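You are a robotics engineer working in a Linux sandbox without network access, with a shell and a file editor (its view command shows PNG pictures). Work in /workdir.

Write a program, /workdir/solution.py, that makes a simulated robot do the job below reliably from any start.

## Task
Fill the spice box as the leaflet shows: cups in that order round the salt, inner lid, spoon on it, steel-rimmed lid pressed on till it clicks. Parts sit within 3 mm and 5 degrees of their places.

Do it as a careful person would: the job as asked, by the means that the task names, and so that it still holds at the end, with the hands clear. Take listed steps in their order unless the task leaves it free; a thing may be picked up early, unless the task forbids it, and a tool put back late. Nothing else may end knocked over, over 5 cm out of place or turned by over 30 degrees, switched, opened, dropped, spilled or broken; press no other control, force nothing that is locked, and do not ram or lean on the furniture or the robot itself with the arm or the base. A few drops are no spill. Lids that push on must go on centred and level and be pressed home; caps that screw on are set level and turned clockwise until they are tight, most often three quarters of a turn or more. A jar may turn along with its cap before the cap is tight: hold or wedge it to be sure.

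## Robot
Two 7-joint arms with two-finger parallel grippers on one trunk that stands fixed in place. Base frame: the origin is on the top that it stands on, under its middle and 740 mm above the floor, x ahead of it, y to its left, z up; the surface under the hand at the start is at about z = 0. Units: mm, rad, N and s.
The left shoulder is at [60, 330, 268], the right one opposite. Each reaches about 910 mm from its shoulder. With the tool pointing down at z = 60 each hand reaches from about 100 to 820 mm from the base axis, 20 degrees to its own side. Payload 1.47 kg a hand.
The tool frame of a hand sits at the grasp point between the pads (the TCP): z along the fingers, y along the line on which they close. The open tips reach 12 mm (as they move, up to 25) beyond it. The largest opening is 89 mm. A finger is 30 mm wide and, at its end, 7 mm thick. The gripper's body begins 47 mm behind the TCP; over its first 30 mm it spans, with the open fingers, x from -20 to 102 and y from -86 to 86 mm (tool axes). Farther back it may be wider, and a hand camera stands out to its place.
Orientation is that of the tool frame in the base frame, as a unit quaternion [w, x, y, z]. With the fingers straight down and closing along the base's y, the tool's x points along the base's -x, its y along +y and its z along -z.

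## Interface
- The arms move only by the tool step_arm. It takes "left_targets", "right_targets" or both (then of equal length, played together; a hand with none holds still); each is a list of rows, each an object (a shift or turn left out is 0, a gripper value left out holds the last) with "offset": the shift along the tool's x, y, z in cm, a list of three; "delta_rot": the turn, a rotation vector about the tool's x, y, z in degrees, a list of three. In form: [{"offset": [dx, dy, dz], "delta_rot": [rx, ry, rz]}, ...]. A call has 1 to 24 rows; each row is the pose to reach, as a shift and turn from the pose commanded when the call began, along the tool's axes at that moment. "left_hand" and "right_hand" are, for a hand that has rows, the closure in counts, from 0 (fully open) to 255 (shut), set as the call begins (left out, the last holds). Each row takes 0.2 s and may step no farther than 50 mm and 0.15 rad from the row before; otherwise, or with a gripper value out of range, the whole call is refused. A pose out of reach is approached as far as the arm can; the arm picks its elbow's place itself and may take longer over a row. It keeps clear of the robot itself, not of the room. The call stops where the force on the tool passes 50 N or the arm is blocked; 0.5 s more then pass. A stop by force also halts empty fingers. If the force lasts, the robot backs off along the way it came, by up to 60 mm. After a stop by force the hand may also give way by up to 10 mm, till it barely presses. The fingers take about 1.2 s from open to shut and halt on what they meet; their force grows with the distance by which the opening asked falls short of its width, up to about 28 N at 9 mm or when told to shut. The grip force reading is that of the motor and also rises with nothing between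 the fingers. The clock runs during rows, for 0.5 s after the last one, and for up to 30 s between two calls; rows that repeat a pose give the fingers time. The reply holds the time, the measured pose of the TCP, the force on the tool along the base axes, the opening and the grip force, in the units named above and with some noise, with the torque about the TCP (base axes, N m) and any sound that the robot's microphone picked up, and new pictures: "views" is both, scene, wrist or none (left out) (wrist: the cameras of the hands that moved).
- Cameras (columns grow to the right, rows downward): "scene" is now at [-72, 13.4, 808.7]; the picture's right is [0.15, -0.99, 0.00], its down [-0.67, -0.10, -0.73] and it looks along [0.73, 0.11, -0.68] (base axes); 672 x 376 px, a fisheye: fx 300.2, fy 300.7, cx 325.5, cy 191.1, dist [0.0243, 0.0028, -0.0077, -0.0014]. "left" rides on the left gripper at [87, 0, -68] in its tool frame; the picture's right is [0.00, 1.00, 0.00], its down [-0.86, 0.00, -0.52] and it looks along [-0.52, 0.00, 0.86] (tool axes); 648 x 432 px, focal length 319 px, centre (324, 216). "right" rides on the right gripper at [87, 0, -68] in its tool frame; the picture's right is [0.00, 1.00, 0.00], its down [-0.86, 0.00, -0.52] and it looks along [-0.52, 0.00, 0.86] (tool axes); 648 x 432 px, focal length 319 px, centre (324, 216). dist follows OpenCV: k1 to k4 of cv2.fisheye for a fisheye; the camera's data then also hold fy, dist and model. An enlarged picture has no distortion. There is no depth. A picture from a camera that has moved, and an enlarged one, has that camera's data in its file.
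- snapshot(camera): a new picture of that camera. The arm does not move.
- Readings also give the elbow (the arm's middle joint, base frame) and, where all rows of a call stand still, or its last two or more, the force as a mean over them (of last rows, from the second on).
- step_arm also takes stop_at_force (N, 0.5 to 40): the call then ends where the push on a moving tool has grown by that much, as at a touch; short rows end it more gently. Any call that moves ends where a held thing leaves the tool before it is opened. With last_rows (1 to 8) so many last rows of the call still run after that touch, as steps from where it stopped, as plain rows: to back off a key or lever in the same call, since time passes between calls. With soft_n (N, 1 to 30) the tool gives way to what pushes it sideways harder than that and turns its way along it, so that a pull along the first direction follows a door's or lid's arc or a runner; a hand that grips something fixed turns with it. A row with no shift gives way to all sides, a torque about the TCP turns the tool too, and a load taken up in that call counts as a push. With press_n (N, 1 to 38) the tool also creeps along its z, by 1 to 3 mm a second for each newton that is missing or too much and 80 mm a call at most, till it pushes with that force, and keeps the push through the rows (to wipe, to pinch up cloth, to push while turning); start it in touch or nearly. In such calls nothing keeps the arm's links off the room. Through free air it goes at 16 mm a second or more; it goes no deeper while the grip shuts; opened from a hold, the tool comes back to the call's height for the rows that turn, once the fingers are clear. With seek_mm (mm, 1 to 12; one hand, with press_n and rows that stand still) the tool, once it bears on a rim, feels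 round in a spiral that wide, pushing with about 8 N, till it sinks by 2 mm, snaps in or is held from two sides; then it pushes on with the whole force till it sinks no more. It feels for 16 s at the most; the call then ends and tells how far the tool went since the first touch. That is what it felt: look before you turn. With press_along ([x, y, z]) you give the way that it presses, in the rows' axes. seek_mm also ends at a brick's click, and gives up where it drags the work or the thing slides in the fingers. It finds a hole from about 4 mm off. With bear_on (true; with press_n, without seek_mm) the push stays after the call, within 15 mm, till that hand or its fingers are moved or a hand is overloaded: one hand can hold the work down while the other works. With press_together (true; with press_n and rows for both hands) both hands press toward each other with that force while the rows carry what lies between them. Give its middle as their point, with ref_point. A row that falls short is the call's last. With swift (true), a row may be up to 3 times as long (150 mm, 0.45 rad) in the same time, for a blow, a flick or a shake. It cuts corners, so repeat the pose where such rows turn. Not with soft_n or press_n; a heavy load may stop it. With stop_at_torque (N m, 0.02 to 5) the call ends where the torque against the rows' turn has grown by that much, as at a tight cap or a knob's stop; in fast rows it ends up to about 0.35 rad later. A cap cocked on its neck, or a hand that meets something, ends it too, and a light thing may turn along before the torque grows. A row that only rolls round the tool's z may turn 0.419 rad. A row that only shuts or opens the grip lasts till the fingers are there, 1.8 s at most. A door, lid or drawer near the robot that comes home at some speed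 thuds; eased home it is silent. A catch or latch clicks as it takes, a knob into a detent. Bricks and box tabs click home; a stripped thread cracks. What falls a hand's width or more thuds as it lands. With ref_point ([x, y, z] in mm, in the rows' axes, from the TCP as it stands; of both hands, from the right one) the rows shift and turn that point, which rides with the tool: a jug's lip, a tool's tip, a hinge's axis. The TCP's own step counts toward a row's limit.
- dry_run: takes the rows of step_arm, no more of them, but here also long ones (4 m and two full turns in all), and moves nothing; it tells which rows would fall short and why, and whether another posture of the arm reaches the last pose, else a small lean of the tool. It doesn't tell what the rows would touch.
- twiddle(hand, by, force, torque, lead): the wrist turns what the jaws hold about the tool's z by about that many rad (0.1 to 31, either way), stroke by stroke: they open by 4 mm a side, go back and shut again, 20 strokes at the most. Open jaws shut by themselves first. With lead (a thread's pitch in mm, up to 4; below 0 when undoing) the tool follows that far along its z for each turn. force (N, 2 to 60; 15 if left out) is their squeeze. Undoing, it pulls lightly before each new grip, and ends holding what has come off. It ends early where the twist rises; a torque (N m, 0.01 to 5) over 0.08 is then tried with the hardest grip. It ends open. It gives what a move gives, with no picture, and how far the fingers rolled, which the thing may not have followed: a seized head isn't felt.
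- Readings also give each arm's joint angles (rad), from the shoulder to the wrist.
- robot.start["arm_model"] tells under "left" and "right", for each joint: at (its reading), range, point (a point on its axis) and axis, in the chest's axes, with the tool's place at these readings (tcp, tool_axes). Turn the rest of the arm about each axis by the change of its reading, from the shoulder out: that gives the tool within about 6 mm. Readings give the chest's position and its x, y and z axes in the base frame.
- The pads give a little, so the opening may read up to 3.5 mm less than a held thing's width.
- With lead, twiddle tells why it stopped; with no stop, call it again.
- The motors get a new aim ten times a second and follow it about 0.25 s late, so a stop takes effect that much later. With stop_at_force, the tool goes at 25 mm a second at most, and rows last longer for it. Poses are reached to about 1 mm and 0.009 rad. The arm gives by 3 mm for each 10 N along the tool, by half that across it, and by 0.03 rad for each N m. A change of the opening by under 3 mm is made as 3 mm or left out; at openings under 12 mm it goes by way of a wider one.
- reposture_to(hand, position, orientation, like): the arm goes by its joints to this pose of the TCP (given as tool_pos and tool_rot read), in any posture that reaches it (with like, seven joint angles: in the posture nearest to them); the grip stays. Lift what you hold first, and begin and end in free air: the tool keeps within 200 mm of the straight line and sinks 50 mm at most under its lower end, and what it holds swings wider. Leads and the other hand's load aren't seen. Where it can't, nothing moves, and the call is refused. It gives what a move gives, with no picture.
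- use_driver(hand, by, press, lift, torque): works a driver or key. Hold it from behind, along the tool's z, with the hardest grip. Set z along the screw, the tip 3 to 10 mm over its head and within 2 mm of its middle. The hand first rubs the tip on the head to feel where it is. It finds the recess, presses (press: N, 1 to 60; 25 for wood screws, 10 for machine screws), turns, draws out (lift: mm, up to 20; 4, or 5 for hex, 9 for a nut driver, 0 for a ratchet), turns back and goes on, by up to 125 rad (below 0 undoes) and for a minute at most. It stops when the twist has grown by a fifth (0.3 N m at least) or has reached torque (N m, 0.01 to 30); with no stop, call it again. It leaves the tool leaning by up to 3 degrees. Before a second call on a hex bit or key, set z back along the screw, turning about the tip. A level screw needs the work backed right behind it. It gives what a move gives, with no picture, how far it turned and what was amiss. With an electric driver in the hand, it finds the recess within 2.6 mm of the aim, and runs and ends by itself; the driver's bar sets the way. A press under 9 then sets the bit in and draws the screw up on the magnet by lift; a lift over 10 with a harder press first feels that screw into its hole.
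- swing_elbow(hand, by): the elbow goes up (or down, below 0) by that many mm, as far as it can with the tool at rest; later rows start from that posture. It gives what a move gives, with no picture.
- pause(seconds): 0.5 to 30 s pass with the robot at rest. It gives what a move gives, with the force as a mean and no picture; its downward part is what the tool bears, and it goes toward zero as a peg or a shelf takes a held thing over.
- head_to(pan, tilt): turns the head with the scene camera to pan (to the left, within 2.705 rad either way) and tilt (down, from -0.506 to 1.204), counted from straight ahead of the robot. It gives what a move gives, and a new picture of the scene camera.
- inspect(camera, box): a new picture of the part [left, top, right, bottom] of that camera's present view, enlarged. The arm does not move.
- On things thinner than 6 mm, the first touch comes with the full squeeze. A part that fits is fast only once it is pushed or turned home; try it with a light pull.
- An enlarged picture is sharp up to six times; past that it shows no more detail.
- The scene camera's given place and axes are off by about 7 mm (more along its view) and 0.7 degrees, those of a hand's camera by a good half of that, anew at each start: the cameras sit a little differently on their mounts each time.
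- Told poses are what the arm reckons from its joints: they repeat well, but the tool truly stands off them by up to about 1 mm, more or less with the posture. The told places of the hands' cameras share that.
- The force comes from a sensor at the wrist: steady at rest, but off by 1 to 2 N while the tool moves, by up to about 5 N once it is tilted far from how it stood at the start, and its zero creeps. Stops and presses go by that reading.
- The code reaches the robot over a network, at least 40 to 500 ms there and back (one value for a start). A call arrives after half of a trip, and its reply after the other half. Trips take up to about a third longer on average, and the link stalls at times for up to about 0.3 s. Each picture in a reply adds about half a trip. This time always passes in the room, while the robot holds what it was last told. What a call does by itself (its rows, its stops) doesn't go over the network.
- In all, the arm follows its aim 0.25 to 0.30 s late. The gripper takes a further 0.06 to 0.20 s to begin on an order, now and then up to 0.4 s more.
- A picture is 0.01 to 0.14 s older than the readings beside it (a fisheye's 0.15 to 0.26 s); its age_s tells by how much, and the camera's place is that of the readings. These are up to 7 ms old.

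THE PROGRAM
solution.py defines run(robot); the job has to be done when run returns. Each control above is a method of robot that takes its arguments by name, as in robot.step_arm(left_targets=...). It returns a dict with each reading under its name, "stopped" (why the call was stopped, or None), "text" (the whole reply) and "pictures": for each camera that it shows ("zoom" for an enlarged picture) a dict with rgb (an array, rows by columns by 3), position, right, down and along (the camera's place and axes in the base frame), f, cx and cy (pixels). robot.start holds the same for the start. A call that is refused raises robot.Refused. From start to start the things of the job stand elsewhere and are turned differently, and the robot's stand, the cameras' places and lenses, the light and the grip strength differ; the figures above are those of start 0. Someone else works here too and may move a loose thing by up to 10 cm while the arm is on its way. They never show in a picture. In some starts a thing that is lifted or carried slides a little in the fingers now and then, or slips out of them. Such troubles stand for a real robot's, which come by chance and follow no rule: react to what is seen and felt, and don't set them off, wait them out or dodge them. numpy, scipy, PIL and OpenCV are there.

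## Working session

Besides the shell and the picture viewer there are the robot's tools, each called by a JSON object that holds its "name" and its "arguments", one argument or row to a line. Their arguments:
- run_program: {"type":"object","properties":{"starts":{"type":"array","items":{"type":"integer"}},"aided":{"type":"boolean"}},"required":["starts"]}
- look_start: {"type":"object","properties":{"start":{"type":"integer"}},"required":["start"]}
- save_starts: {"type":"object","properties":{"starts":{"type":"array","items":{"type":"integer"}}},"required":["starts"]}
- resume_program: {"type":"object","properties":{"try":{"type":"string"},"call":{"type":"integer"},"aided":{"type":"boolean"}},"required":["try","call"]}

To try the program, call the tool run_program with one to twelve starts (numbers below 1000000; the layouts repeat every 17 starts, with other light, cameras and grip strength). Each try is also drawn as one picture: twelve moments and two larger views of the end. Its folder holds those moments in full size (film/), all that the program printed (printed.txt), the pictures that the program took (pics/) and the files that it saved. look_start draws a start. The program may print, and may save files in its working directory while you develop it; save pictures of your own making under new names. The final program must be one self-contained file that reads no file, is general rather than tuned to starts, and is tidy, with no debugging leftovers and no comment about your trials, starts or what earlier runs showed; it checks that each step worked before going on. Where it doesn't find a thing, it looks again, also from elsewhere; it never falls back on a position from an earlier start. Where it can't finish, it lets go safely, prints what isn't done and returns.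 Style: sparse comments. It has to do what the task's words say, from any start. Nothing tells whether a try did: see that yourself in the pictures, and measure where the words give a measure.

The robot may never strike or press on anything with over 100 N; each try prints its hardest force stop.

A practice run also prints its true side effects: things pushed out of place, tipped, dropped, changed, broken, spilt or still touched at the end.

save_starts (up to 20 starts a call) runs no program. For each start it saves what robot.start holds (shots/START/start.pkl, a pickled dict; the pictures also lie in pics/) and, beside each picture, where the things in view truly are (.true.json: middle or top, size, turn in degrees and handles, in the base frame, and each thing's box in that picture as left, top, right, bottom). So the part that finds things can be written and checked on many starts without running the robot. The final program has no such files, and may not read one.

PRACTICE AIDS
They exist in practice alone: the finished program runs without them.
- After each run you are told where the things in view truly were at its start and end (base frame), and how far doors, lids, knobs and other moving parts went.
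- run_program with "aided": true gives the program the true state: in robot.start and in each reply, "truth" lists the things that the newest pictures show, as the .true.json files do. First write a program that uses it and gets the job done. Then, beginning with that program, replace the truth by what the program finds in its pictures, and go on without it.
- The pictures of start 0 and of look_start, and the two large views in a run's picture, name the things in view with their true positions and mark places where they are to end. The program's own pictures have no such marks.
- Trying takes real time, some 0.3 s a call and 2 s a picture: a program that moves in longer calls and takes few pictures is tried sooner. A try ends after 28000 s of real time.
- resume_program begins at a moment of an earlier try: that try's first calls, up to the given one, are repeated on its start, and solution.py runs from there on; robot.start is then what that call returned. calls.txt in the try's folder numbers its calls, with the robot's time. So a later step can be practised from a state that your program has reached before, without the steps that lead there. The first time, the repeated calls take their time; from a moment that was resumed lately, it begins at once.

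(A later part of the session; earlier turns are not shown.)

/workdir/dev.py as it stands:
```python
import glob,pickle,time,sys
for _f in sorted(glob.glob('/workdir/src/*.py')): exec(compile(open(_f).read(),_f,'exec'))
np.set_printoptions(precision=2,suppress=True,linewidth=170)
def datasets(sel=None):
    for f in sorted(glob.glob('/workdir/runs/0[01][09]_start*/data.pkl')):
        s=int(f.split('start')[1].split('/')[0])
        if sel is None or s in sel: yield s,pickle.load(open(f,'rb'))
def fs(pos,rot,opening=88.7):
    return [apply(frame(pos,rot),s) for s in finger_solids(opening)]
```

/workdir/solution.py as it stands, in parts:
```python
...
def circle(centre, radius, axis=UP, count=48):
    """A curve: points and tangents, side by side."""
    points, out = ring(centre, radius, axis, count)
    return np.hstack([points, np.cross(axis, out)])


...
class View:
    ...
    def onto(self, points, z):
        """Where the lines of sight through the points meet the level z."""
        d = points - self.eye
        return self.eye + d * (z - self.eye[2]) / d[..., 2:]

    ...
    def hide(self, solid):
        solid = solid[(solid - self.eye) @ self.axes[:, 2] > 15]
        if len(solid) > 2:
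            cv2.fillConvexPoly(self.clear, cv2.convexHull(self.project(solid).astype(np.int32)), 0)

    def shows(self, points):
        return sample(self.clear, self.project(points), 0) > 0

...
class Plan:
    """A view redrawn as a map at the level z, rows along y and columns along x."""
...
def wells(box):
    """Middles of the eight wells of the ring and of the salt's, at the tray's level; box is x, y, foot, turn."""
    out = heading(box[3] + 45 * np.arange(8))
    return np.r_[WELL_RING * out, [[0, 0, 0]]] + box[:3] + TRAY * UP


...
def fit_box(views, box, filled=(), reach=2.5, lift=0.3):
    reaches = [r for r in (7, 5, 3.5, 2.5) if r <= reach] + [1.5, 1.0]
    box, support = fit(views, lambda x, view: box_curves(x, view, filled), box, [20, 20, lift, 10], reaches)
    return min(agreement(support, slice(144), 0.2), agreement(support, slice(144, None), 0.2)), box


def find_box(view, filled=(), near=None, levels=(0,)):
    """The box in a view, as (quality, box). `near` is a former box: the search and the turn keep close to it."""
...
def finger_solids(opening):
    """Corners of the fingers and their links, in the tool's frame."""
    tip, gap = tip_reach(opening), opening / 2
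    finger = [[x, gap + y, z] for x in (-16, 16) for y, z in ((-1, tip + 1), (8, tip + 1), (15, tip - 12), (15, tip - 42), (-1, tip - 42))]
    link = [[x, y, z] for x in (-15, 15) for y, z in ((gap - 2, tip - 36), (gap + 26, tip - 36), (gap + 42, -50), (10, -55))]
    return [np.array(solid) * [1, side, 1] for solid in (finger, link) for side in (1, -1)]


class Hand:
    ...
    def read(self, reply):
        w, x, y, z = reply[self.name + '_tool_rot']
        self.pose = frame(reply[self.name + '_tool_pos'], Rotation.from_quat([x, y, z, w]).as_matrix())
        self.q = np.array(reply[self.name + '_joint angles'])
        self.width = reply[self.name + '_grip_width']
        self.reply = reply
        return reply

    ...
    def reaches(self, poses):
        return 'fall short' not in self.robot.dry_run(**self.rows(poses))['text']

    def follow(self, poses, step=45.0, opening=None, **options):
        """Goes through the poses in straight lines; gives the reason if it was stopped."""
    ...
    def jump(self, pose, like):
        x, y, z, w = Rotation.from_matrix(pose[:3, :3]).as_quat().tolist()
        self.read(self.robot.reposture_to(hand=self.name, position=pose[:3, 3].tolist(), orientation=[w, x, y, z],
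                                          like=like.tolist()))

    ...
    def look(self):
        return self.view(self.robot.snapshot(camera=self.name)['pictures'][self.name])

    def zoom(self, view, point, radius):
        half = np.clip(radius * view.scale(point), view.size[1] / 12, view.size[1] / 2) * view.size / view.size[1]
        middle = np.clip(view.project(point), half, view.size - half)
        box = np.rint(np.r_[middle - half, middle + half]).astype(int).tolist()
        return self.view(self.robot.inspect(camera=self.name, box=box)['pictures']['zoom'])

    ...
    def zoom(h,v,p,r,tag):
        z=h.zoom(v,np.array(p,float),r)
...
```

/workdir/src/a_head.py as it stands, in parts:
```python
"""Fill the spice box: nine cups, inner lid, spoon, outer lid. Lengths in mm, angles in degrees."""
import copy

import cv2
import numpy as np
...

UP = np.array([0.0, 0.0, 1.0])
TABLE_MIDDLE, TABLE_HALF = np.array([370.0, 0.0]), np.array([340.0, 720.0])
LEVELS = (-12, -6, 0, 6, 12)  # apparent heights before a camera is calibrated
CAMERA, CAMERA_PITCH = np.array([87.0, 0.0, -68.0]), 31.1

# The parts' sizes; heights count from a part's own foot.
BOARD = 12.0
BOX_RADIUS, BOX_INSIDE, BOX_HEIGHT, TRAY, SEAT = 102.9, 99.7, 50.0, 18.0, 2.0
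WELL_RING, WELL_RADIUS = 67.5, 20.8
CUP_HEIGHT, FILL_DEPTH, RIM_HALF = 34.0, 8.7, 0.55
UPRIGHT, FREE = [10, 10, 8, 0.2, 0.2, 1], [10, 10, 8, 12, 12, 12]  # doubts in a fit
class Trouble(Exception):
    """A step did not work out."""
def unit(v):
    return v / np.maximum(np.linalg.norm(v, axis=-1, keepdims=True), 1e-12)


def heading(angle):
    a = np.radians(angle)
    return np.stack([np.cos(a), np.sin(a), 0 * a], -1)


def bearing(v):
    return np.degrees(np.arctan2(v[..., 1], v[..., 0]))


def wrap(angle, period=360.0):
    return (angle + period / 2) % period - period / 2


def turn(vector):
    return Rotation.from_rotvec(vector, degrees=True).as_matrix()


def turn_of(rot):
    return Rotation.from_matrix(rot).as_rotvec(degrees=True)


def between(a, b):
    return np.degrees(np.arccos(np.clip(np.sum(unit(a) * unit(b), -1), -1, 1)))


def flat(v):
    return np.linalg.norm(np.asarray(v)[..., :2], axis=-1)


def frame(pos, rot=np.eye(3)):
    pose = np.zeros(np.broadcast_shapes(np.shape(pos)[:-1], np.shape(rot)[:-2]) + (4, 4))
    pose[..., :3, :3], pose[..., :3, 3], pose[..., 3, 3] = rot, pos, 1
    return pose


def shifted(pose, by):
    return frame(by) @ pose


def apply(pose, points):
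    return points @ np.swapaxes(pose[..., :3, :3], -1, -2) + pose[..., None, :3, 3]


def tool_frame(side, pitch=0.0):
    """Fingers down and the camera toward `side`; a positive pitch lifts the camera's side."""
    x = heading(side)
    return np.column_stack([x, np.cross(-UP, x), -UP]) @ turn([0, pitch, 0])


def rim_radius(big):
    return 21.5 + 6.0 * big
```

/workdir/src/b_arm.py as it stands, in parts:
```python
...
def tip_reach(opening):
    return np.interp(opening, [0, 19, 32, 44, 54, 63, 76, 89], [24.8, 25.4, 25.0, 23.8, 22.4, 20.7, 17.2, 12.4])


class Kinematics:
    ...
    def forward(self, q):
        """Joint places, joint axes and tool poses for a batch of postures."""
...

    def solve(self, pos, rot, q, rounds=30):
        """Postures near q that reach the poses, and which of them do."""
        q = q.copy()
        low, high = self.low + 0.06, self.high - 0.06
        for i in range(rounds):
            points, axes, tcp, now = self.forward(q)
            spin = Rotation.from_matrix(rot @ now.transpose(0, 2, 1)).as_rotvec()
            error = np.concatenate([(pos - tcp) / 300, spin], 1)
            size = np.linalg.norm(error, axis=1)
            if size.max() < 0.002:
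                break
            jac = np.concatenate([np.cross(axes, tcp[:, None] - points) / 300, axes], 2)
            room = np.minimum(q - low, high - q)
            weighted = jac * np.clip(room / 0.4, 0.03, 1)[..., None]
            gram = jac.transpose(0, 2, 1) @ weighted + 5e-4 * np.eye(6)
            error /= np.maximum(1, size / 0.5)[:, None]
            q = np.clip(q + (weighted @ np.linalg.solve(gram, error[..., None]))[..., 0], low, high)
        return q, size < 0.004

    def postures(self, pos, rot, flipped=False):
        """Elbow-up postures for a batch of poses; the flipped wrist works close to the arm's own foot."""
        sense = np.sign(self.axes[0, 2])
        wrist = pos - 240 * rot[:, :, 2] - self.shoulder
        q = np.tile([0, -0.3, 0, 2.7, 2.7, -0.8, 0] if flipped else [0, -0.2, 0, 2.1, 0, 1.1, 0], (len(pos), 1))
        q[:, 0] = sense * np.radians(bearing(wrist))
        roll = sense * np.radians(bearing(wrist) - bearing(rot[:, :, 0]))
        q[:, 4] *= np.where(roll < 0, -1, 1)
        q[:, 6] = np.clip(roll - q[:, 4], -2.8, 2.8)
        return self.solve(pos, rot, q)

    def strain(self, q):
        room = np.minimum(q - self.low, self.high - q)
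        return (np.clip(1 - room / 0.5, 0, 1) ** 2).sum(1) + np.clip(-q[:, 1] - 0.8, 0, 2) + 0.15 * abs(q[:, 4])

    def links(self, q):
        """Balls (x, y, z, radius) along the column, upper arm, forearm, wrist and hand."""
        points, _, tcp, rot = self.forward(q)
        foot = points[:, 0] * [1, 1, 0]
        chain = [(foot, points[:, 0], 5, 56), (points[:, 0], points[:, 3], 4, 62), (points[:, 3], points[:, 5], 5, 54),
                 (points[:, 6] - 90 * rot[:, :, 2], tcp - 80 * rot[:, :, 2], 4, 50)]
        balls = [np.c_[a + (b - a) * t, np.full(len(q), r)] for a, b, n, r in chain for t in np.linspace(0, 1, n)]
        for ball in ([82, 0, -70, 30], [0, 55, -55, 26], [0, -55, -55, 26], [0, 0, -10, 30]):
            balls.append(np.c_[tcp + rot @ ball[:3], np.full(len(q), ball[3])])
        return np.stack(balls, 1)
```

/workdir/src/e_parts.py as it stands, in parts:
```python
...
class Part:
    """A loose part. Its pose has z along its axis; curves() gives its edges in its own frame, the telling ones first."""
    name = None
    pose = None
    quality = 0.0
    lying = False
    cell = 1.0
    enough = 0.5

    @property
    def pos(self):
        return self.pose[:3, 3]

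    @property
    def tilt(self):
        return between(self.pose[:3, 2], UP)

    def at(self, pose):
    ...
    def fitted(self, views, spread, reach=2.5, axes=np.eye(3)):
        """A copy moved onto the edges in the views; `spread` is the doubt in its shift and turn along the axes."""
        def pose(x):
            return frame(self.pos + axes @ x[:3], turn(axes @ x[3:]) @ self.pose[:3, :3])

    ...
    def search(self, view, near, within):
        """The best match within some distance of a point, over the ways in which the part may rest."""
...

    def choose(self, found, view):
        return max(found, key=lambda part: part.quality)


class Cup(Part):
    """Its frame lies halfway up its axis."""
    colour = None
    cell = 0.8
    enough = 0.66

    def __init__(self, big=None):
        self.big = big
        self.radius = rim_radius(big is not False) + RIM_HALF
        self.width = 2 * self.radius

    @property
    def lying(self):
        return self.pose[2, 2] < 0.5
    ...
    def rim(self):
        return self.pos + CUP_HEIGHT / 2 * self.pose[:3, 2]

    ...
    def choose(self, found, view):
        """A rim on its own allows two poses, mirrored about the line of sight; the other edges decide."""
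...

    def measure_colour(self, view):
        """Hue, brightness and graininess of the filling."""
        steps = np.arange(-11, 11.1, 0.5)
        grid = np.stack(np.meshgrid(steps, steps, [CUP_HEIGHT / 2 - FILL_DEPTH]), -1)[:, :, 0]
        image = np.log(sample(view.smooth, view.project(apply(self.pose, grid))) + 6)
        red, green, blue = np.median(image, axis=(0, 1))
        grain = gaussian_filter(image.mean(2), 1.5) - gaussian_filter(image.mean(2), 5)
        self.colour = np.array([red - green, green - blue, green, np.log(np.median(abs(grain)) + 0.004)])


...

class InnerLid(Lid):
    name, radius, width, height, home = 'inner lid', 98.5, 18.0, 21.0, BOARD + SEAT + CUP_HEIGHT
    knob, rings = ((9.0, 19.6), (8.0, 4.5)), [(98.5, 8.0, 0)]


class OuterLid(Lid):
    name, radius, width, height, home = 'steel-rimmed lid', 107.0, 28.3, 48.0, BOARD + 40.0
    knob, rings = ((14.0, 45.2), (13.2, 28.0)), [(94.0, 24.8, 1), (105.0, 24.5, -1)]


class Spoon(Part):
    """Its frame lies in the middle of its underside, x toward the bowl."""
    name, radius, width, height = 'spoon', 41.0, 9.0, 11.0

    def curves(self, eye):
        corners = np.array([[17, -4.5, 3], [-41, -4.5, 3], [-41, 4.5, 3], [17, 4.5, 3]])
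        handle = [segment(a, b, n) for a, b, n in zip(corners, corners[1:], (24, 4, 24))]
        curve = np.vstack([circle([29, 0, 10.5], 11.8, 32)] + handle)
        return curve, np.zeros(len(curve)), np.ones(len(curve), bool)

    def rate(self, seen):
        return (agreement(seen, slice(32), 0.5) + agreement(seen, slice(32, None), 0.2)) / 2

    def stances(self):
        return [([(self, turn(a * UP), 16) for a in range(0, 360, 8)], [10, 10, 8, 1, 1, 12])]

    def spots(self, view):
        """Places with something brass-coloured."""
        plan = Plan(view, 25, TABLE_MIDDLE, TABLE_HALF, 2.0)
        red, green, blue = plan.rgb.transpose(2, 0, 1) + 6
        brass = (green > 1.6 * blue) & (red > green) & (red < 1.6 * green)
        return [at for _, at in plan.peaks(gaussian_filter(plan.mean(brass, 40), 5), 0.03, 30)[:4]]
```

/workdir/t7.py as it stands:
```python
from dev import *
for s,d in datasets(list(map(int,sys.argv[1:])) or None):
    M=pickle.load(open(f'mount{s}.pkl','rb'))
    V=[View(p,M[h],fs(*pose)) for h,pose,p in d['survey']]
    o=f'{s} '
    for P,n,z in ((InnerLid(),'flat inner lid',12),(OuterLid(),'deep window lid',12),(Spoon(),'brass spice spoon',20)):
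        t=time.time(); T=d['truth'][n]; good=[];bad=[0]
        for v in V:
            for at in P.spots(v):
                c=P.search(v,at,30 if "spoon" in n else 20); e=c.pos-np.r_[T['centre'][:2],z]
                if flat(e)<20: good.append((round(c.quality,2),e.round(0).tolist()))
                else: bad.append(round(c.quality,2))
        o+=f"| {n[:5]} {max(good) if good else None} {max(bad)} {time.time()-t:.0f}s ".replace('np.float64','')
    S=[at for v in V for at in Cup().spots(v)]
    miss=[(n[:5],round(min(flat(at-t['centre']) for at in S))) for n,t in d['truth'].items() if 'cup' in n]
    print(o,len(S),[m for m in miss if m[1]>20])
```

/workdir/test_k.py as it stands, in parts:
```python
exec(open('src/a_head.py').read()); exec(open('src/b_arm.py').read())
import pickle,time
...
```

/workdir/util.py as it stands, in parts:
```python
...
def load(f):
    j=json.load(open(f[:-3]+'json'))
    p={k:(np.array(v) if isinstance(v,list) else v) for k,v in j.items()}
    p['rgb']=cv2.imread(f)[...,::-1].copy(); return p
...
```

View /workdir/v.png

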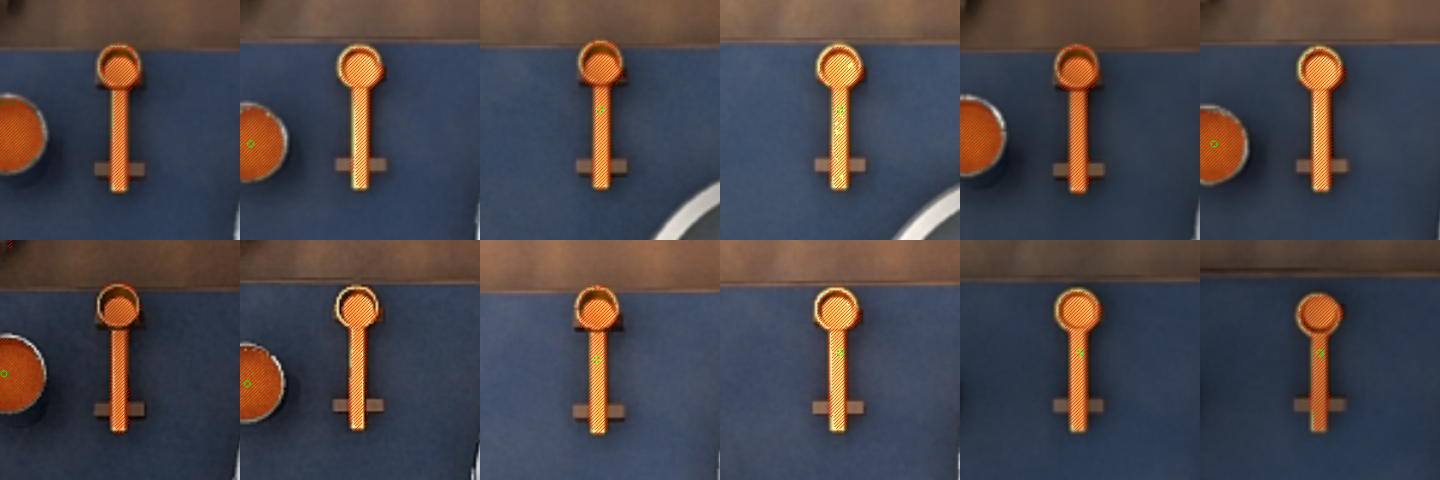

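```bash
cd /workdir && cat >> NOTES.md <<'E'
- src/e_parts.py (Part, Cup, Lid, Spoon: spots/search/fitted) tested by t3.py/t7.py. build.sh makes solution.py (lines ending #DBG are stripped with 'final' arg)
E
python3 - <<'E'
s=open('src/e_parts.py').read()
def rep(a,b,new):
    global s
    i=s.index(a); j=s.index(b,i) if b else len(s)
    s=s[:i]+new+s[j:]
rep('''        """Places with something brass-coloured."""''',None,'''        """Middles of long brass-coloured patches."""
        plan = Plan(view, 25, TABLE_MIDDLE, TABLE_HALF, 1.5)
        red, green, blue = plan.rgb.transpose(2, 0, 1) + 6
        brass = (green > 1.5 * blue) & (red > green) & (red < 1.6 * green) & (plan.clear > 0)
        outlines = cv2.findContours(brass.astype(np.uint8), cv2.RETR_EXTERNAL, cv2.CHAIN_APPROX_NONE)[0]
        boxes = [cv2.minAreaRect(outline)[:2] for outline in outlines]
        return [plan.place(at) for at, size in boxes if 50 < max(size) * plan.cell < 140]

    def grips(self):
        rots = np.array([tool_frame(0), tool_frame(180)])
        return self.pinches(rots, np.zeros(3), 2.0), np.array([0, 1.0])

    def posts(self):
        return [[*(self.pos + along * self.pose[:3, 0])[:2], 14, self.pos[2] + self.height] for along in (-29, 0, 29)]

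    def outline(self):
        return np.array([[-41, 0, 0], [41, 0, 0], [29, 12, 0], [29, -12, 0]])
''')
s=s.replace('''    def choose(self, found, view):
        return max(found, key=lambda part: part.quality)
''','''    def choose(self, found, view):
        return max(found, key=lambda part: part.quality)

    def pinches(self, rots, point, depth):
        """Tool poses in the part's frame with the fingertips `depth` past a point."""
        return frame(point - rots[:, :, 2] * (tip_reach(self.width) - depth), rots)
''')
s=s.replace('''    def measure_colour(self''','''    def grips(self):
        """By the rim, straight or pitched about the line on which the fingers close; and their costs."""
        if self.lying:
            up = bearing(self.pose[2, :3])
            ways = [(up + 90 - 90 * way, way * pitch) for way in (1, -1) for pitch in range(36, 112, 6)]
        else:
            ways = [(side, pitch) for side in range(0, 360, 15) for pitch in (0, -12, 12, -24, 24, -34)]
        rots = np.array([tool_frame(*way) for way in ways])
        return self.pinches(rots, CUP_HEIGHT / 2 * UP, 9.0), abs(np.array(ways)[:, 1]) / 15

    def posts(self):
        lean = flat(self.pose[:3, 2])
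        return [[*self.pos[:2], self.radius + 8 * np.sqrt(lean), self.rim[2] + self.radius * lean]]

    def outline(self):
        return np.vstack([circle(z * UP, self.radius, 12)[:, :3] for z in (-CUP_HEIGHT / 2, CUP_HEIGHT / 2)])

    def measure_colour(self''')
s=s.replace('''

class InnerLid''','''
    def grips(self):
        rots = np.array([tool_frame(side) for side in range(0, 360, 20)])
        return self.pinches(rots, self.height * UP, self.depth), np.zeros(len(rots))

    def posts(self):
        x, y, z = self.pos
        return [[x, y, self.radius, z + self.rings[0][1] + 1], [x, y, self.width / 2, z + self.height]]

    def outline(self):
        return circle(0, self.radius, 24)[:, :3]


class InnerLid''')
s=s.replace("""    name, radius, width, height, home = 'inner lid', 98.5, 18.0, 21.0, BOARD + SEAT + CUP_HEIGHT
""","""    name, radius, width, height, depth = 'inner lid', 98.5, 18.0, 21.0, 14.0
""").replace("""    name, radius, width, height, home = 'steel-rimmed lid', 107.0, 28.3, 48.0, BOARD + 40.0
""","""    name, radius, width, height, depth = 'steel-rimmed lid', 107.0, 28.3, 48.0, 18.0
""")
open('src/e_parts.py','w').write(s)

s=open('src/a_head.py').read()
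s=s.replace("import copy\n","import copy\nfrom collections import namedtuple\n")
s=s.replace("UP = np.array","""# The leaflet's order, each spice with its well (eighths of a turn from straight ahead; 8 is the middle) and its look:
# the logarithms of red over green, green over blue, green and graininess.
SPICES = {
    'salt': (8, [0.01, 0.03, 5.27, -4.41]),
    'urad dal': (3, [0.07, 0.17, 5.08, -3.10]),
    'chilli powder': (2, [0.90, 0.10, 3.96, -4.20]),
    'mustard seed': (1, [0.07, 0.01, 3.92, -3.91]),
    'turmeric': (0, [0.32, 1.13, 4.84, -4.24]),
    'coriander seed': (7, [0.19, 0.39, 4.59, -2.67]),
    'cardamom': (6, [-0.15, 0.61, 4.63, -2.99]),
    'red lentil': (5, [0.62, 0.50, 4.49, -3.13]),
    'cumin seed': (4, [0.23, 0.27, 4.23, -3.14]),
}
SPOON_OFFSET, SPOON_WELL = 50.3, 4

UP = np.array""")
s=s.replace("def rim_radius",'''def side_of(pose):
    return bearing(pose[..., :3, 1]) + 90


def turned(pose, about, angles):
    """A pose turned about the vertical through a point."""
    return frame(about, turn(np.multiply.outer(angles, UP))) @ shifted(pose, -about)


def backed(pose, by):
    return shifted(pose, -np.asarray(by)[..., None] * pose[..., :3, 2])


def rim_radius''')
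open('src/a_head.py','w').write(s)

s=open('src/b_arm.py').read()
s=s.replace('''    def solve(self, pos, rot, q, rounds=30):
        """Postures near q that reach the poses, and which of them do."""
        q = q.copy()''','''    def solve(self, poses, q, rounds=30):
        """Postures near q that reach the poses, and which of them do."""
        pos, rot = poses[:, :3, 3], poses[:, :3, :3]''').replace("for i in range(rounds)","for _ in range(rounds)")
s=s.replace("def postures(self, pos, rot, flipped=False):","def postures(self, poses, flipped=False):").replace('''        sense = np.sign''','''        pos, rot = poses[:, :3, 3], poses[:, :3, :3]
        sense = np.sign''').replace("return self.solve(pos, rot, q)","return self.solve(poses, q)")
rep("    def strain",None,'''    def strain(self, q):
        """A cost for joints near their ends and for a hand near the arm's own column."""
        room = np.minimum(q - self.low, self.high - q)
        points, _, tcp, rot = self.forward(q)
        balls = np.array([[0, 0, -10], [0, 55, -55], [0, -55, -55], [82, 0, -70], [0, 0, -110], [0, 0, -170], [0, 0, -240]])
        gaps = flat(apply(frame(tcp, rot), balls) - points[:, :1]) - [25, 26, 26, 30, 45, 48, 50] - COLUMN
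        return ((np.clip(1 - room / 0.5, 0, 1) ** 2).sum(1) + np.clip(-q[:, 1] - 0.8, 0, 2) + 0.15 * abs(q[:, 4])
                + np.clip(1 - gaps.min(1) / 45, 0, 2) ** 2 * 3)

    def arcs(self, starts, ends, long_way):
        """Paths that swing round the shoulder; the tool turns the short or the long way round."""
        t = np.linspace(0, 1, 11)[1:, None]
        a, b = starts[:, :3, 3] - self.shoulder, ends[:, :3, 3] - self.shoulder
        radius, angle = flat(a) + t * (flat(b) - flat(a)), bearing(a) + t * (bearing(b) - bearing(a))
        pos = self.shoulder + radius[..., None] * heading(angle) + (a + t[..., None] * (b - a)) * UP
        spin = wrap(side_of(ends) - side_of(starts))
        spin -= 360 * np.sign(spin) * long_way
        rest = turn_of(turn(-spin[:, None] * UP) @ ends[:, :3, :3] @ starts[:, :3, :3].transpose(0, 2, 1))
        rot = [turn(k * spin[:, None] * UP) @ turn(k * rest) @ starts[:, :3, :3] for k in t]
        return frame(pos, np.array(rot)).swapaxes(0, 1)
''')
open('src/b_arm.py','w').write(s)
s=open('src/a_head.py').read()
s=s.replace("# The parts' sizes","COLUMN, MAST, HOVER = 56.0, 62.0, 160.0\n\n# The parts' sizes").replace("31.1\n\nCOLUMN","31.1\nCOLUMN")
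open('src/a_head.py','w').write(s)
E
cat > src/g_room.py <<'E'


# ---------------------------------------------------------------- the table

def tool_outline(opening):
    """Points on the fingers, the gripper's body, its camera and the wrist."""
    finger = finger_solids(opening)
    body = [[x, side * y, z] for side in (1, -1) for x, y, z in
            ((102, 22, -52), (102, 22, -85), (60, 30, -50), (-38, 30, -100), (0, 50, -130), (-50, 0, -200), (50, 0, -200),
             (0, 50, -220), (0, opening / 2 + 8, tip_reach(opening) + 1))]
    return np.vstack(finger + [body])


class Room:
    """Where things stand. Until the leaflet is found, all the air that it could fill counts as taken."""

    def __init__(self, shoulders):
        self.fixed = [[*shoulder[:2], COLUMN, 330] for shoulder in shoulders] + [[0, 0, MAST, 900]]
        self.box = self.leaflet = None
        self.parts, self.free = [], np.zeros((0, 3))

    def map_out(self, views):
        """Finds the leaflet's front edge and the bare parts of the board."""
        plans = [Plan(view, 5, TABLE_MIDDLE, TABLE_HALF, 4.0) for view in views]
        seen = np.maximum(sum(plan.clear for plan in plans), 1)
        pale = sum((2 * plan.pale - 1) * plan.clear for plan in plans) / seen
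        blue = sum((plan.rgb[..., 2] > 1.25 * plan.rgb[..., 0]) * plan.clear for plan in plans) / seen
        offsets = 4.0 * np.stack(np.meshgrid(*[np.arange(-70, 71)] * 2, [0]), -1)[:, :, 0]
        found = []
        for angle in range(-30, 31, 3):
            deep, wide = offsets @ heading(angle), abs(offsets @ heading(angle + 90))
            kernel = (abs(deep) < 30) * (wide < 260) * np.where((deep > 0) & (wide < LEAFLET_HALF), 1.0, -1.0)
            score = cv2.filter2D(pale, -1, kernel / abs(kernel).sum(), borderType=cv2.BORDER_CONSTANT)
            found.append(plans[0].best(score) + (angle,))
        value, at, angle = max(found, key=lambda f: f[0])
        print('leaflet', round(value, 2), at, angle)  #DBG
        if value > 0.4:
            self.leaflet = frame(at * [1, 1, 0], turn(angle * UP))
        bare = cv2.distanceTransform((blue > 0.8).astype(np.uint8), cv2.DIST_L2, 3) * 4 > 45
        self.free = plans[0].grid[::5, ::5][bare[::5, ::5]] * [1, 1, 0] + BOARD * UP

    def leaflet_gap(self, points):
        if self.leaflet is None:
            return points[..., 2] - LEAFLET_HEIGHT
        deep, wide, high = np.moveaxis(apply(np.linalg.inv(self.leaflet), points), -1, 0)
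        face = (high * LEAFLET_DEPTH - deep * LEAFLET_HEIGHT) / np.hypot(LEAFLET_DEPTH, LEAFLET_HEIGHT)
        return np.max([face, abs(wide) - LEAFLET_HALF - 10, high - LEAFLET_HEIGHT], 0) - 5

    def gap(self, points, without=None, floor=0.0):
        """The least distance from each set of points to anything but one part."""
        posts = self.fixed + [post for part in self.parts if part is not without for post in part.posts()]
        gaps = [self.leaflet_gap(points), 3 * (points[..., 2] - floor)]
        if self.box is not None:
            posts = posts + [[*self.box[:2], BOX_RADIUS, self.box[2] + TRAY]]
            out = flat(points - self.box[:3])
            gaps.append(np.max([BOX_INSIDE - out, out - BOX_RADIUS - 3, points[..., 2] - self.box[2] - BOX_HEIGHT], 0))
        gaps += [np.maximum(flat(points - [x, y, 0]) - radius, points[..., 2] - top) for x, y, radius, top in posts]
        return np.min(gaps, 0).min(-1)

    def free_spots(self, part):
        """A few bare places near a part, with room all round."""
        room = self.gap(self.free[:, None] + UP, part, -1e3) if len(self.free) else np.zeros(0)
        spots = self.free[room > 0]
        posts = np.array(self.fixed + [[*self.box[:2], BOX_RADIUS, 0]]
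                         + [post for other in self.parts if other is not part for post in other.posts()])
        room = (flat(spots[:, None] - posts[:, :3]) - posts[:, 2]).min(1)
        chosen = []
        for k in np.argsort(flat(spots - part.pos) / 8 - np.minimum(room, 85)):
            if room[k] > 45 and all(flat(spots[k] - other) > 60 for other in chosen):
                chosen.append(spots[k])
        return chosen[:5]
E
cat > src/h_plan.py <<'E'


# ---------------------------------------------------------------- planning

Move = namedtuple('Move', 'cost hand posture hover grasp path place setting')
CARRY = 80.0  # height of a carried part's underside


def over(setting, place, part):
    """The tool pose above a setting from which the part is lowered."""
    return shifted(setting, (CARRY - apply(place, part.outline())[..., 2].min(-1))[..., None] * UP)


def holds(room, hands, part):
    """Ways to take a part, as (cost, hand, posture, hover, grasp), the easiest of each arm and wrist posture."""
    grips, costs = part.grips()
    grasps = part.pose @ grips
    lean = between(grasps[:, :3, 2], -UP)
    hovers = backed(grasps, np.maximum(HOVER - grasps[:, 2, 3], 90) / np.cos(np.radians(np.minimum(lean, 60))))
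    outline = tool_outline(part.width + 20)
    gap = np.min([room.gap(apply(poses, outline), part) for poses in (grasps, backed(grasps, 20), backed(grasps, 50), hovers)], 0)
    keep = (gap > 2) & (lean < 56)
    costs = (costs + lean / 30 + np.clip(1 - gap / 16, 0, 1) * 4)[keep]
    grasps, hovers = grasps[keep], hovers[keep]
    for hand, flipped in itertools.product(hands, (False, True)):
        if not keep.any() or flat(part.pos - hand.kin.shoulder) > (260 if flipped else 850):
            continue
        low, down = hand.kin.postures(grasps, flipped)
        high, up = hand.kin.solve(hovers, low)
        cost = costs + hand.kin.strain(low) + hand.kin.strain(high) / 2 + flat(part.pos - hand.kin.shoulder) / 500
        yield hand, [(cost[k], high[k], hovers[k], grasps[k]) for k in np.argsort(cost) if down[k] and up[k]]


def moves(room, hand, options, part, settings):
    """All whole moves that follow from some ways to take a part; settings(grip) lists (cost, place, tool pose)."""
    rows = [(cost + extra, posture, hover, grasp, place, setting, long_way)
            for cost, posture, hover, grasp in options
            for extra, place, setting in settings(np.linalg.inv(part.pose) @ grasp) for long_way in (0, 1)]
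    if not rows:
        return []
    cost, postures, hovers, grasps, places, ends, long_way = map(np.array, zip(*rows))
    lowest = apply(part.pose, part.outline())[:, 2].min()
    lifted = backed(grasps, max(CARRY - lowest, 25) / -grasps[:, 2, 2])
    paths = np.concatenate([lifted[:, None], hand.kin.arcs(lifted, over(ends, places, part), long_way)], 1)
    q, alive, worst = postures.copy(), np.arange(len(rows)), np.zeros(len(rows))
    for poses in [*paths.swapaxes(0, 1), ends]:
        q[alive], ok = hand.kin.solve(poses[alive], q[alive], 12)
        alive = alive[ok]
        if not len(alive):
            return []
        worst[alive] = np.maximum(worst[alive], hand.kin.strain(q[alive]))
    cost += worst + hand.kin.strain(q) / 2 + abs(q - postures)[:, 6] / 6
    found = []
    for k in alive[np.argsort(cost[alive])][:40]:
        held = np.vstack([tool_outline(part.width), apply(np.linalg.inv(grasps[k]) @ part.pose, part.outline())])
        if room.gap(apply(paths[k], held), part).min() > 4:
            found.append(Move(cost[k], hand, postures[k], hovers[k], grasps[k], paths[k], places[k], ends[k]))
    return found
E
sed -i 's/^import copy$/import copy\nimport itertools/; s/^WELL_RING, WELL_RADIUS = 67.5, 20.8/&\nLEAFLET_HALF, LEAFLET_DEPTH, LEAFLET_HEIGHT = 210.0, 193.0, 265.0/' src/a_head.py
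cat > src/i_job.py <<'E'


# ---------------------------------------------------------------- the job

def mismatch(cup):
    """How unlike each spice a cup's filling looks."""
    looks = np.array([look for _, look in SPICES.values()])
    return (((cup.colour - looks) / [0.05, 0.05, 0.3, 0.25]) ** 2).sum(1) + 50 * (cup.big != (np.arange(9) == 0))


class Job:
    def __init__(self, robot):
        self.robot = robot
        self.hands = [Hand(robot, 'left'), Hand(robot, 'right')]
        self.room = Room([hand.kin.shoulder for hand in self.hands])
        self.cups, self.others = [], [InnerLid(), Spoon(), OuterLid()]
        self.placed = []
        self.busy = list(self.hands)
        self.holding = None
        self.clicked = False

    # ------------------------------------------------------------ getting about

    def rise(self, hand, height=HOVER):
        if hand.pose[2, 3] < height - 10:
            hand.follow([backed(hand.pose, (height - hand.pose[2, 3]) / max(-hand.pose[2, 2], 0.6))])

    def swing(self, hand, pose, posture):
        """One move by the joints, if its way is clear."""
        _, _, tcp, rot = hand.kin.forward(np.linspace(hand.q, posture, 25))
        gaps = self.room.gap(apply(frame(tcp, rot), tool_outline(hand.width)))
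        if gaps.min() < min(25, gaps[0] - 2, gaps[-1] - 2):
            print('   swing not clear', gaps.round(0))  #DBG
            return False
        try:
            hand.jump(pose, posture)
        except self.robot.Refused as refusal:
            print('   refused', hand.name, pose[:3, 3].round(0), posture.round(1), str(refusal)[:60])  #DBG
            return False
        return np.linalg.norm(hand.pose - pose) < 6

    def travel(self, hand, pose, posture=None):
        """Brings an empty hand to a pose in free air, with the other arm out of the way."""
        if posture is None:
            (posture,), (ok,) = hand.kin.postures(pose[None])
            if not ok:
                return False
        for other in [other for other in self.busy if other is not hand]:
            self.park(other)
        self.busy = [hand]
        self.rise(hand)
        if self.swing(hand, pose, posture):
            return True
        for end in (hand.pose, pose):
            angle = np.clip(bearing(end[:3, 3] - hand.kin.shoulder), -45, 45)
            via = frame((hand.kin.shoulder + 300 * heading(angle)) * [1, 1, 0] + 330 * UP, tool_frame(angle))
            if self.swing(hand, via, hand.kin.postures(via[None])[0][0]) and self.swing(hand, pose, posture):
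                return True
        return False

    def park(self, hand):
        side = np.sign(hand.kin.shoulder[1])
        self.busy = [hand]
        self.travel(hand, frame([250, side * 500, 330], tool_frame(side * 45)))
        self.busy = []

    def look_down(self, hand, eye, side, pitch=CAMERA_PITCH):
        rot = tool_frame(side, pitch)
        return hand.look() if self.travel(hand, frame(eye - rot @ CAMERA, rot)) else None

    def nearest_hand(self, point):
        return min(self.hands, key=lambda hand: flat(point - hand.kin.shoulder))

    # ------------------------------------------------------------ finding things

    def overviews(self, stands):
        for hand, (x, y, side) in itertools.product(self.hands, stands):
            sense = np.sign(hand.kin.shoulder[1])
            view = self.look_down(hand, np.array([x, sense * y, 480]), sense * side)
            if view is not None:
                yield hand, view

    def note_cups(self, hand, view):
        for spot in Cup().spots(view):
            if any(flat(spot - view.onto(cup.pos, 25)) < 30 and cup.quality > 0.8 for cup in self.cups):
                continue
            close = hand.zoom(view, spot, 62)
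            cup = Cup().search(close, spot, 34)
            print('   spot', spot.round(0), cup.pos.round(0), round(cup.tilt), cup.big, round(cup.quality, 2))  #DBG
            same = [other for other in self.cups if flat(other.pos - cup.pos) < 35]
            if cup.quality > max([cup.enough] + [other.quality for other in same]):
                if not cup.lying:
                    cup.measure_colour(close)
                self.cups = [other for other in self.cups if other not in same] + [cup]

    def calibrate(self, hand):
        for offset in (0, 25):
            middle = self.room.box[:3] * [1, 1, 0]
            ahead, views = bearing(middle - hand.kin.shoulder) + offset, []
            for side, pitch, out, height in ((-120, 5, 90, 265), (0, 0, 150, 215), (120, 5, 90, 265), (40, 25, 40, 330)):
                views.append(self.look_down(hand, middle + out * heading(ahead + side) + height * UP, ahead + side, pitch))
            quality, box = calibrate([view for view in views if view is not None], self.room.box)
            print('calibrate', hand.name, round(quality, 2), box.round(2), hand.mount.round(2))  #DBG
            if quality > 0.5:
                self.room.box = box
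                return
            hand.mount[:] = 0
            view = self.look_down(hand, middle + 450 * UP, ahead, 20)
            quality, box = find_box(view, levels=LEVELS) if view else (0, None)
            if quality > 0.55:
                self.room.box = box
        raise Trouble('the box could not be measured')

    def survey(self):
        for hand in self.hands:
            self.rise(hand, 330)
        room, views, measured = self.room, [], False
        for stands in (((350, 220, -90), (350, 340, 90)), ((330, 80, -30), (300, 430, 0), (400, 200, 60)),
                       ((280, 150, -130), (420, 420, -60), (280, 400, 130))):
            for hand, view in self.overviews(stands):
                views.append(view)
                self.note_cups(hand, view)
                if room.box is None:
                    quality, box = find_box(view, levels=(-8, 0, 8))
                    room.box = box if quality > 0.6 else None
            room.map_out(views)
            if room.box is None or room.leaflet is None:
                continue
            if not measured:
                for hand in self.hands[::-1]:
                    self.calibrate(hand)
                measured = True
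            for part in self.others:
                found = [part.search(view, spot, 20) for view in views for spot in part.spots(view) if self.on_table(spot)]
                best = max(found, key=lambda f: f.quality, default=part)
                part.pose, part.quality = best.pose, best.quality
                print(part.name, best.quality, best.pose is not None and best.pos.round(0))  #DBG
            self.cups = sorted((cup for cup in self.cups if self.on_table(cup.pos)), key=lambda cup: -cup.quality)[:9]
            if len(self.cups) == 9 and all(part.quality > 0.65 for part in self.others):
                break
        if not measured:
            raise Trouble('the box or the leaflet was not found')
        room.parts = self.cups + [part for part in self.others if part.quality > part.enough]

    def on_table(self, point):
        return flat(point - self.room.box[:3]) > BOX_RADIUS and self.room.leaflet_gap(point[None] * [1, 1, 0] + 25 * UP)[0] > 0

    def name_cups(self):
        known = [cup for cup in self.cups if cup.colour is not None]
        costs = np.array([mismatch(cup) for cup in known]).reshape(-1, 9)
        for row, column in zip(*linear_sum_assignment(costs)):
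            known[row].name = list(SPICES)[column]
            print('  ', known[row].name, known[row].pos.round(0), round(known[row].tilt), np.sort(costs[row])[:2].round(0), costs[row, column].round(0))  #DBG

    def recognise(self, hand, view, part, spot, within):
        """Takes over the part's pose if it shows near a spot."""
        if not view.shows(spot[None])[0]:
            return False
        close = view if isinstance(part, Lid) else hand.zoom(view, spot, part.radius + within + 10)
        found = part.search(close, spot, within)
        print('   see', part.name, found.pos.round(1), round(found.tilt, 1), round(found.quality, 2))  #DBG
        if found.quality < part.enough:
            return False
        if isinstance(part, Cup):
            if not found.lying:
                found.measure_colour(close)
                print('      colour', found.colour.round(2), np.sort(mismatch(found))[:2].round(0))  #DBG
            if found.lying or part.name is None:
                if any(flat(found.pos - other.pos) < 25 for other in self.cups if other is not part):
                    return False
            elif list(SPICES)[mismatch(found).argmin()] != part.name:
                return False
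            part.colour = found.colour
        part.pose, part.quality, part.view = found.pose, found.quality, close
        return True

    def spot_in(self, hand, view, part, radius):
        spots = sorted(part.spots(view), key=lambda spot: flat(spot - part.pos))
        return any(self.recognise(hand, view, part, spot, 32) for spot in spots if flat(spot - part.pos) < radius)

    def locate(self, hand, part):
        """Finds a part again: where it was, then nearby, then from above, then anywhere."""
        view = hand.look()
        if self.recognise(hand, view, part, part.pos, 20) or self.spot_in(hand, view, part, 150):
            return
        hand = self.nearest_hand(part.pos)
        out = part.pos - hand.kin.shoulder
        for side in (0, 70, -70):
            eye = (hand.kin.shoulder + np.clip(flat(out) + 70, 300, 560) * heading(bearing(out))) * [1, 1, 0] + 400 * UP
            view = self.look_down(hand, eye, bearing(out) + side, 20)
            if view and (self.recognise(hand, view, part, part.pos, 32) or self.spot_in(hand, view, part, 350)):
                return
        for hand, view in self.overviews(((350, 220, -90), (350, 340, 90))):
            if self.spot_in(hand, view, part, 2000):
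                return
        raise Trouble(f'the {part.name or "cup"} was not found again')

    def see_box(self, view):
        filled = [SPICES[part.name][0] for part in self.placed if isinstance(part, Cup)]
        quality, box = fit_box(view, self.room.box, filled)
        if quality < 0.45:
            quality, box = find_box(view, filled, self.room.box)
        print('   box', round(quality, 2), box is not None and box.round(2))  #DBG
        if quality >= 0.45:
            self.room.box = box
            for part in self.placed:
                part.pose = self.home(part)
        return quality >= 0.45

    # ------------------------------------------------------------ where things go

    def home(self, part):
        box = self.room.box
        level = SEAT + CUP_HEIGHT
        if isinstance(part, Cup):
            return frame(wells(box)[SPICES[part.name][0]] + (level - CUP_HEIGHT / 2 - TRAY) * UP)
        if isinstance(part, Spoon):
            angle = box[3] + 45 * SPOON_WELL
            return frame(box[:3] + SPOON_OFFSET * heading(angle) + (level + LID_SHEET) * UP, turn((angle + 90) * UP))
        return frame(box[:3] + (level if isinstance(part, InnerLid) else LID_SEAT) * UP)

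    def is_home(self, part):
        if part.name is None or isinstance(part, OuterLid) and not self.clicked:
            return False
        off = np.linalg.inv(self.home(part)) @ part.pose
        askew = isinstance(part, Spoon) and abs(bearing(off[:3, 0])) > 4
        return flat(off[:3, 3]) < 3 and abs(off[2, 3]) < 4.5 and part.tilt < 6 and not askew

    def gap_below(self, part, setting):
        """How far above its seat a cup has to be let go for the fingertips to stay clear of its neighbours."""
        if not isinstance(part, Cup):
            return 0.0
        well = SPICES[part.name][0]
        crowded = well < 8 and any(SPICES[cup.name][0] in ((well + 1) % 8, (well - 1) % 8) for cup in self.placed)
        floor = self.room.box[2] + (SEAT + CUP_HEIGHT if crowded else TRAY) + 0.5
        return max(0.0, floor - apply(setting, tool_outline(part.width))[:, 2].min())

    def settings_at_home(self, part, grip):
        place = self.home(part)
        tool, out = place @ grip, bearing(place[:3, 3] - self.room.box[:3])
        if isinstance(part, Spoon):
            sides = [(0, side_of(tool))]
        elif isinstance(part, Cup) and not part.big:
            sides = [(way / 120 + abs(off) / 30, out + way + off) for way in (0, 180) for off in (0, -12, 12)]
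        else:
            sides = [(0, side) for side in range(0, 360, 30)]
        for cost, side in sides:
            setting = turned(tool, place[:3, 3], side - side_of(tool))
            gap = self.gap_below(part, setting)
            if gap < 14 and between(setting[:3, 2], -UP) < 26:
                yield cost + gap / 3, place, setting

    def settings_aside(self, part, grip, spots, upright):
        for rank, spot in enumerate(spots):
            place = frame(spot + CUP_HEIGHT / 2 * UP) if upright else frame(spot + (part.radius - 2) * UP, part.pose[:3, :3])
            tool = place @ grip
            settings = turned(tool, spot, np.arange(0, 360, 45))
            outline = tool_outline(part.width + 20)
            gaps = np.minimum(*(self.room.gap(apply(poses, outline), part, BOARD) for poses in (settings, backed(settings, 50))))
            yield from ((rank / 3, setting @ np.linalg.inv(grip), setting) for setting in settings[gaps > 12])

    def plans(self, part):
        """Moves to the part's place; failing those, moves that stand a cup on a bare spot or at least bring it there."""
        options = list(holds(self.room, self.hands, part))
        goals = [(True, 40, lambda grip: self.settings_at_home(part, grip))] if part.name and not part.lying else []
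        if isinstance(part, Cup):
            spots = self.room.free_spots(part)
            goals.append((False, 14, lambda grip: self.settings_aside(part, grip, spots, True)))
            if part.lying:
                goals.append((False, 10, lambda grip: self.settings_aside(part, grip, spots, False)))
        for final, count, settings in goals:
            found = [move for hand, some in options for move in moves(self.room, hand, some[:count], part, settings)]
            tried = []
            for move in sorted(found, key=lambda move: move.cost):
                alike = sum(move.hand is hand and abs(move.posture - posture).max() < 0.2 for hand, posture in tried)
                if alike < 2 and len(tried) < 10:
                    tried.append((move.hand, move.posture))
                    yield final, move

    # ------------------------------------------------------------ moving things

    def approach(self, part):
        """Brings a hand over the part, with a move that the arm can carry through."""
        for final, move in self.plans(part):
            hand = move.hand
            print(' plan', part.name, final, hand.name, round(move.cost, 1), 'side', round(float(side_of(move.grasp))), 'lean', round(between(move.grasp[:3, 2], -UP)), move.posture.round(1))  #DBG
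            if self.travel(hand, move.hover, move.posture):
                if hand.reaches([backed(move.grasp, 40), move.grasp, *move.path, move.setting]):
                    return final, move
        raise Trouble(f'no way to take the {part.name or "cup"}')

    def take(self, part, move, planned):
        """Looks once more from close by, shuts the fingers on the part and gives the grip in the part's frame."""
        hand = move.hand
        hand.follow([backed(self.follow_up(move.grasp, planned, part), 45)], opening=part.width + 36)
        view = hand.look()
        close = view if isinstance(part, Lid) else hand.zoom(view, part.pos, part.radius + 15)
        found = part.fitted([part.view, close], UPRIGHT if part.tilt < 2 and not isinstance(part, Spoon) else FREE)
        print('   near', found.pos.round(1), round(found.tilt, 1), round(found.quality, 2))  #DBG
        if found.quality < 0.8 * part.enough:
            raise Trouble(f'the {part.name or "cup"} is not where it was')
        part.pose = found.pose
        grasp = self.follow_up(move.grasp, planned, part)
        hand.follow([backed(grasp, 32)], opening=part.width + 20)
        if hand.follow([grasp], step=5, stop_at_force=4) and np.linalg.norm(hand.pose[:3, 3] - grasp[:3, 3]) > 5:
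            raise Trouble('the fingers met something')
        hand.grip(0)
        print('   grip', hand.width, (np.linalg.inv(grasp) @ hand.pose)[:3, 3].round(1))  #DBG
        if abs(hand.width - part.width + 1) > 3.5:
            raise Trouble(f'the fingers missed the {part.name or "cup"}')
        self.holding = hand, part
        return np.linalg.inv(part.pose) @ hand.pose

    @staticmethod
    def follow_up(grasp, planned, part):
        """A grasp moved along with the part, whose turn about its own axis doesn't count if it is round."""
        rot = part.pose[:3, :3] @ planned[:3, :3].T
        if not isinstance(part, Spoon):
            rot = turn(between(planned[:3, 2], part.pose[:3, 2]) * unit(np.cross(planned[:3, 2], part.pose[:3, 2])))
        return frame(part.pos, rot) @ shifted(grasp, -planned[:3, 3])

    def check_hold(self, hand, part, grip, stopped):
        part.pose = hand.pose @ np.linalg.inv(grip)
        if hand.width < part.width - 5 or stopped and 'left' in stopped.split(':')[-1]:
            self.holding = None
            part.pose = shifted(part.pose, (25 - part.pos[2]) * UP)
            raise Trouble(f'the {part.name or "cup"} slipped out of the fingers')

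    def see_grip(self, hand, view, part):
        """How the part sits in the fingers now."""
        found = part.fitted([view], part.play, 4, hand.pose[:3, :3])
        change = np.linalg.inv(hand.pose) @ found.pose - np.linalg.inv(hand.pose) @ part.pose  #DBG
        print('   in hand', change[:3, 3].round(1), round(between(found.pose[:3, 2], part.pose[:3, 2]), 1), round(found.quality, 2))  #DBG
        if found.quality > 0.8 * part.enough:
            part.pose = found.pose
        view.hide(apply(part.pose, part.outline()) if isinstance(part, (Cup, Spoon)) else np.zeros((0, 3)))
        return np.linalg.inv(part.pose) @ hand.pose

    def set_down(self, part, move, grip, final):
        hand = move.hand
        for _ in range(3):
            view = hand.look()
            grip = self.see_grip(hand, view, part)
            if final:
                self.see_box(view)
            place = self.home(part) if final else move.place
            if not final and part.lying:
                place = frame(place[:3, 3], part.pose[:3, :3])
            setting = place @ grip
            if not isinstance(part, Spoon):
                setting = turned(setting, place[:3, 3], wrap(side_of(move.setting) - side_of(setting)))
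            above = over(setting, place, part)
            if flat(above[:3, 3] - hand.pose[:3, 3]) > 12:
                self.check_hold(hand, part, grip, hand.follow([above]))
                continue
            gap = self.gap_below(part, setting) if final else 0.0
            entry = shifted(setting, (gap + part.entry) * UP)
            self.check_hold(hand, part, grip, hand.follow([above, entry]))
            self.check_hold(hand, part, grip, hand.follow([entry]))
            stopped = hand.follow([shifted(setting, (gap or -3) * UP)], step=2.5, stop_at_force=3)
            self.check_hold(hand, part, grip, stopped)
            short = hand.pose[2, 3] - setting[2, 3] - gap
            print('   down', round(short, 1), round(gap, 1), bool(stopped), (hand.pose - setting)[:2, 3].round(1), hand.reply[hand.name + '_wrist_force'])  #DBG
            if short < 4.5:
                return
            self.check_hold(hand, part, grip, hand.follow([above]))
        raise Trouble(f'the {part.name or "cup"} does not go into its place')

    def press_home(self, hand):
        heard = hand.reply['text']
        for force in (15, 25, 36):
            if 'snap' not in heard and 'click' not in heard:
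                heard = hand.read(self.robot.step_arm(**hand.rows([hand.pose] * 8), press_n=force))['text']
                print('   press', force, hand.pose[:3, 3].round(1), hand.reply[hand.name + '_wrist_force'], 'snap' in heard)  #DBG
        self.clicked = 'snap' in heard or 'click' in heard

    def let_go(self, hand, width):
        hand.grip(width + 12)
        self.holding = None
        hand.follow([backed(hand.pose, 40)])
        hand.follow([backed(hand.pose, max(HOVER + 15 - hand.pose[2, 3], 0) / max(-hand.pose[2, 2], 0.6))], opening=89)

    def shift(self, part):
        """One attempt to bring a part to its place, or to a spot from which that is easier."""
        for _ in range(5):
            final, move = self.approach(part)
            planned = part.pose
            self.locate(move.hand, part)
            if self.is_home(part):
                return
            change = np.linalg.inv(move.grasp) @ self.follow_up(move.grasp, planned, part)
            still = np.linalg.norm(move.hand.pose - move.hover) < 6
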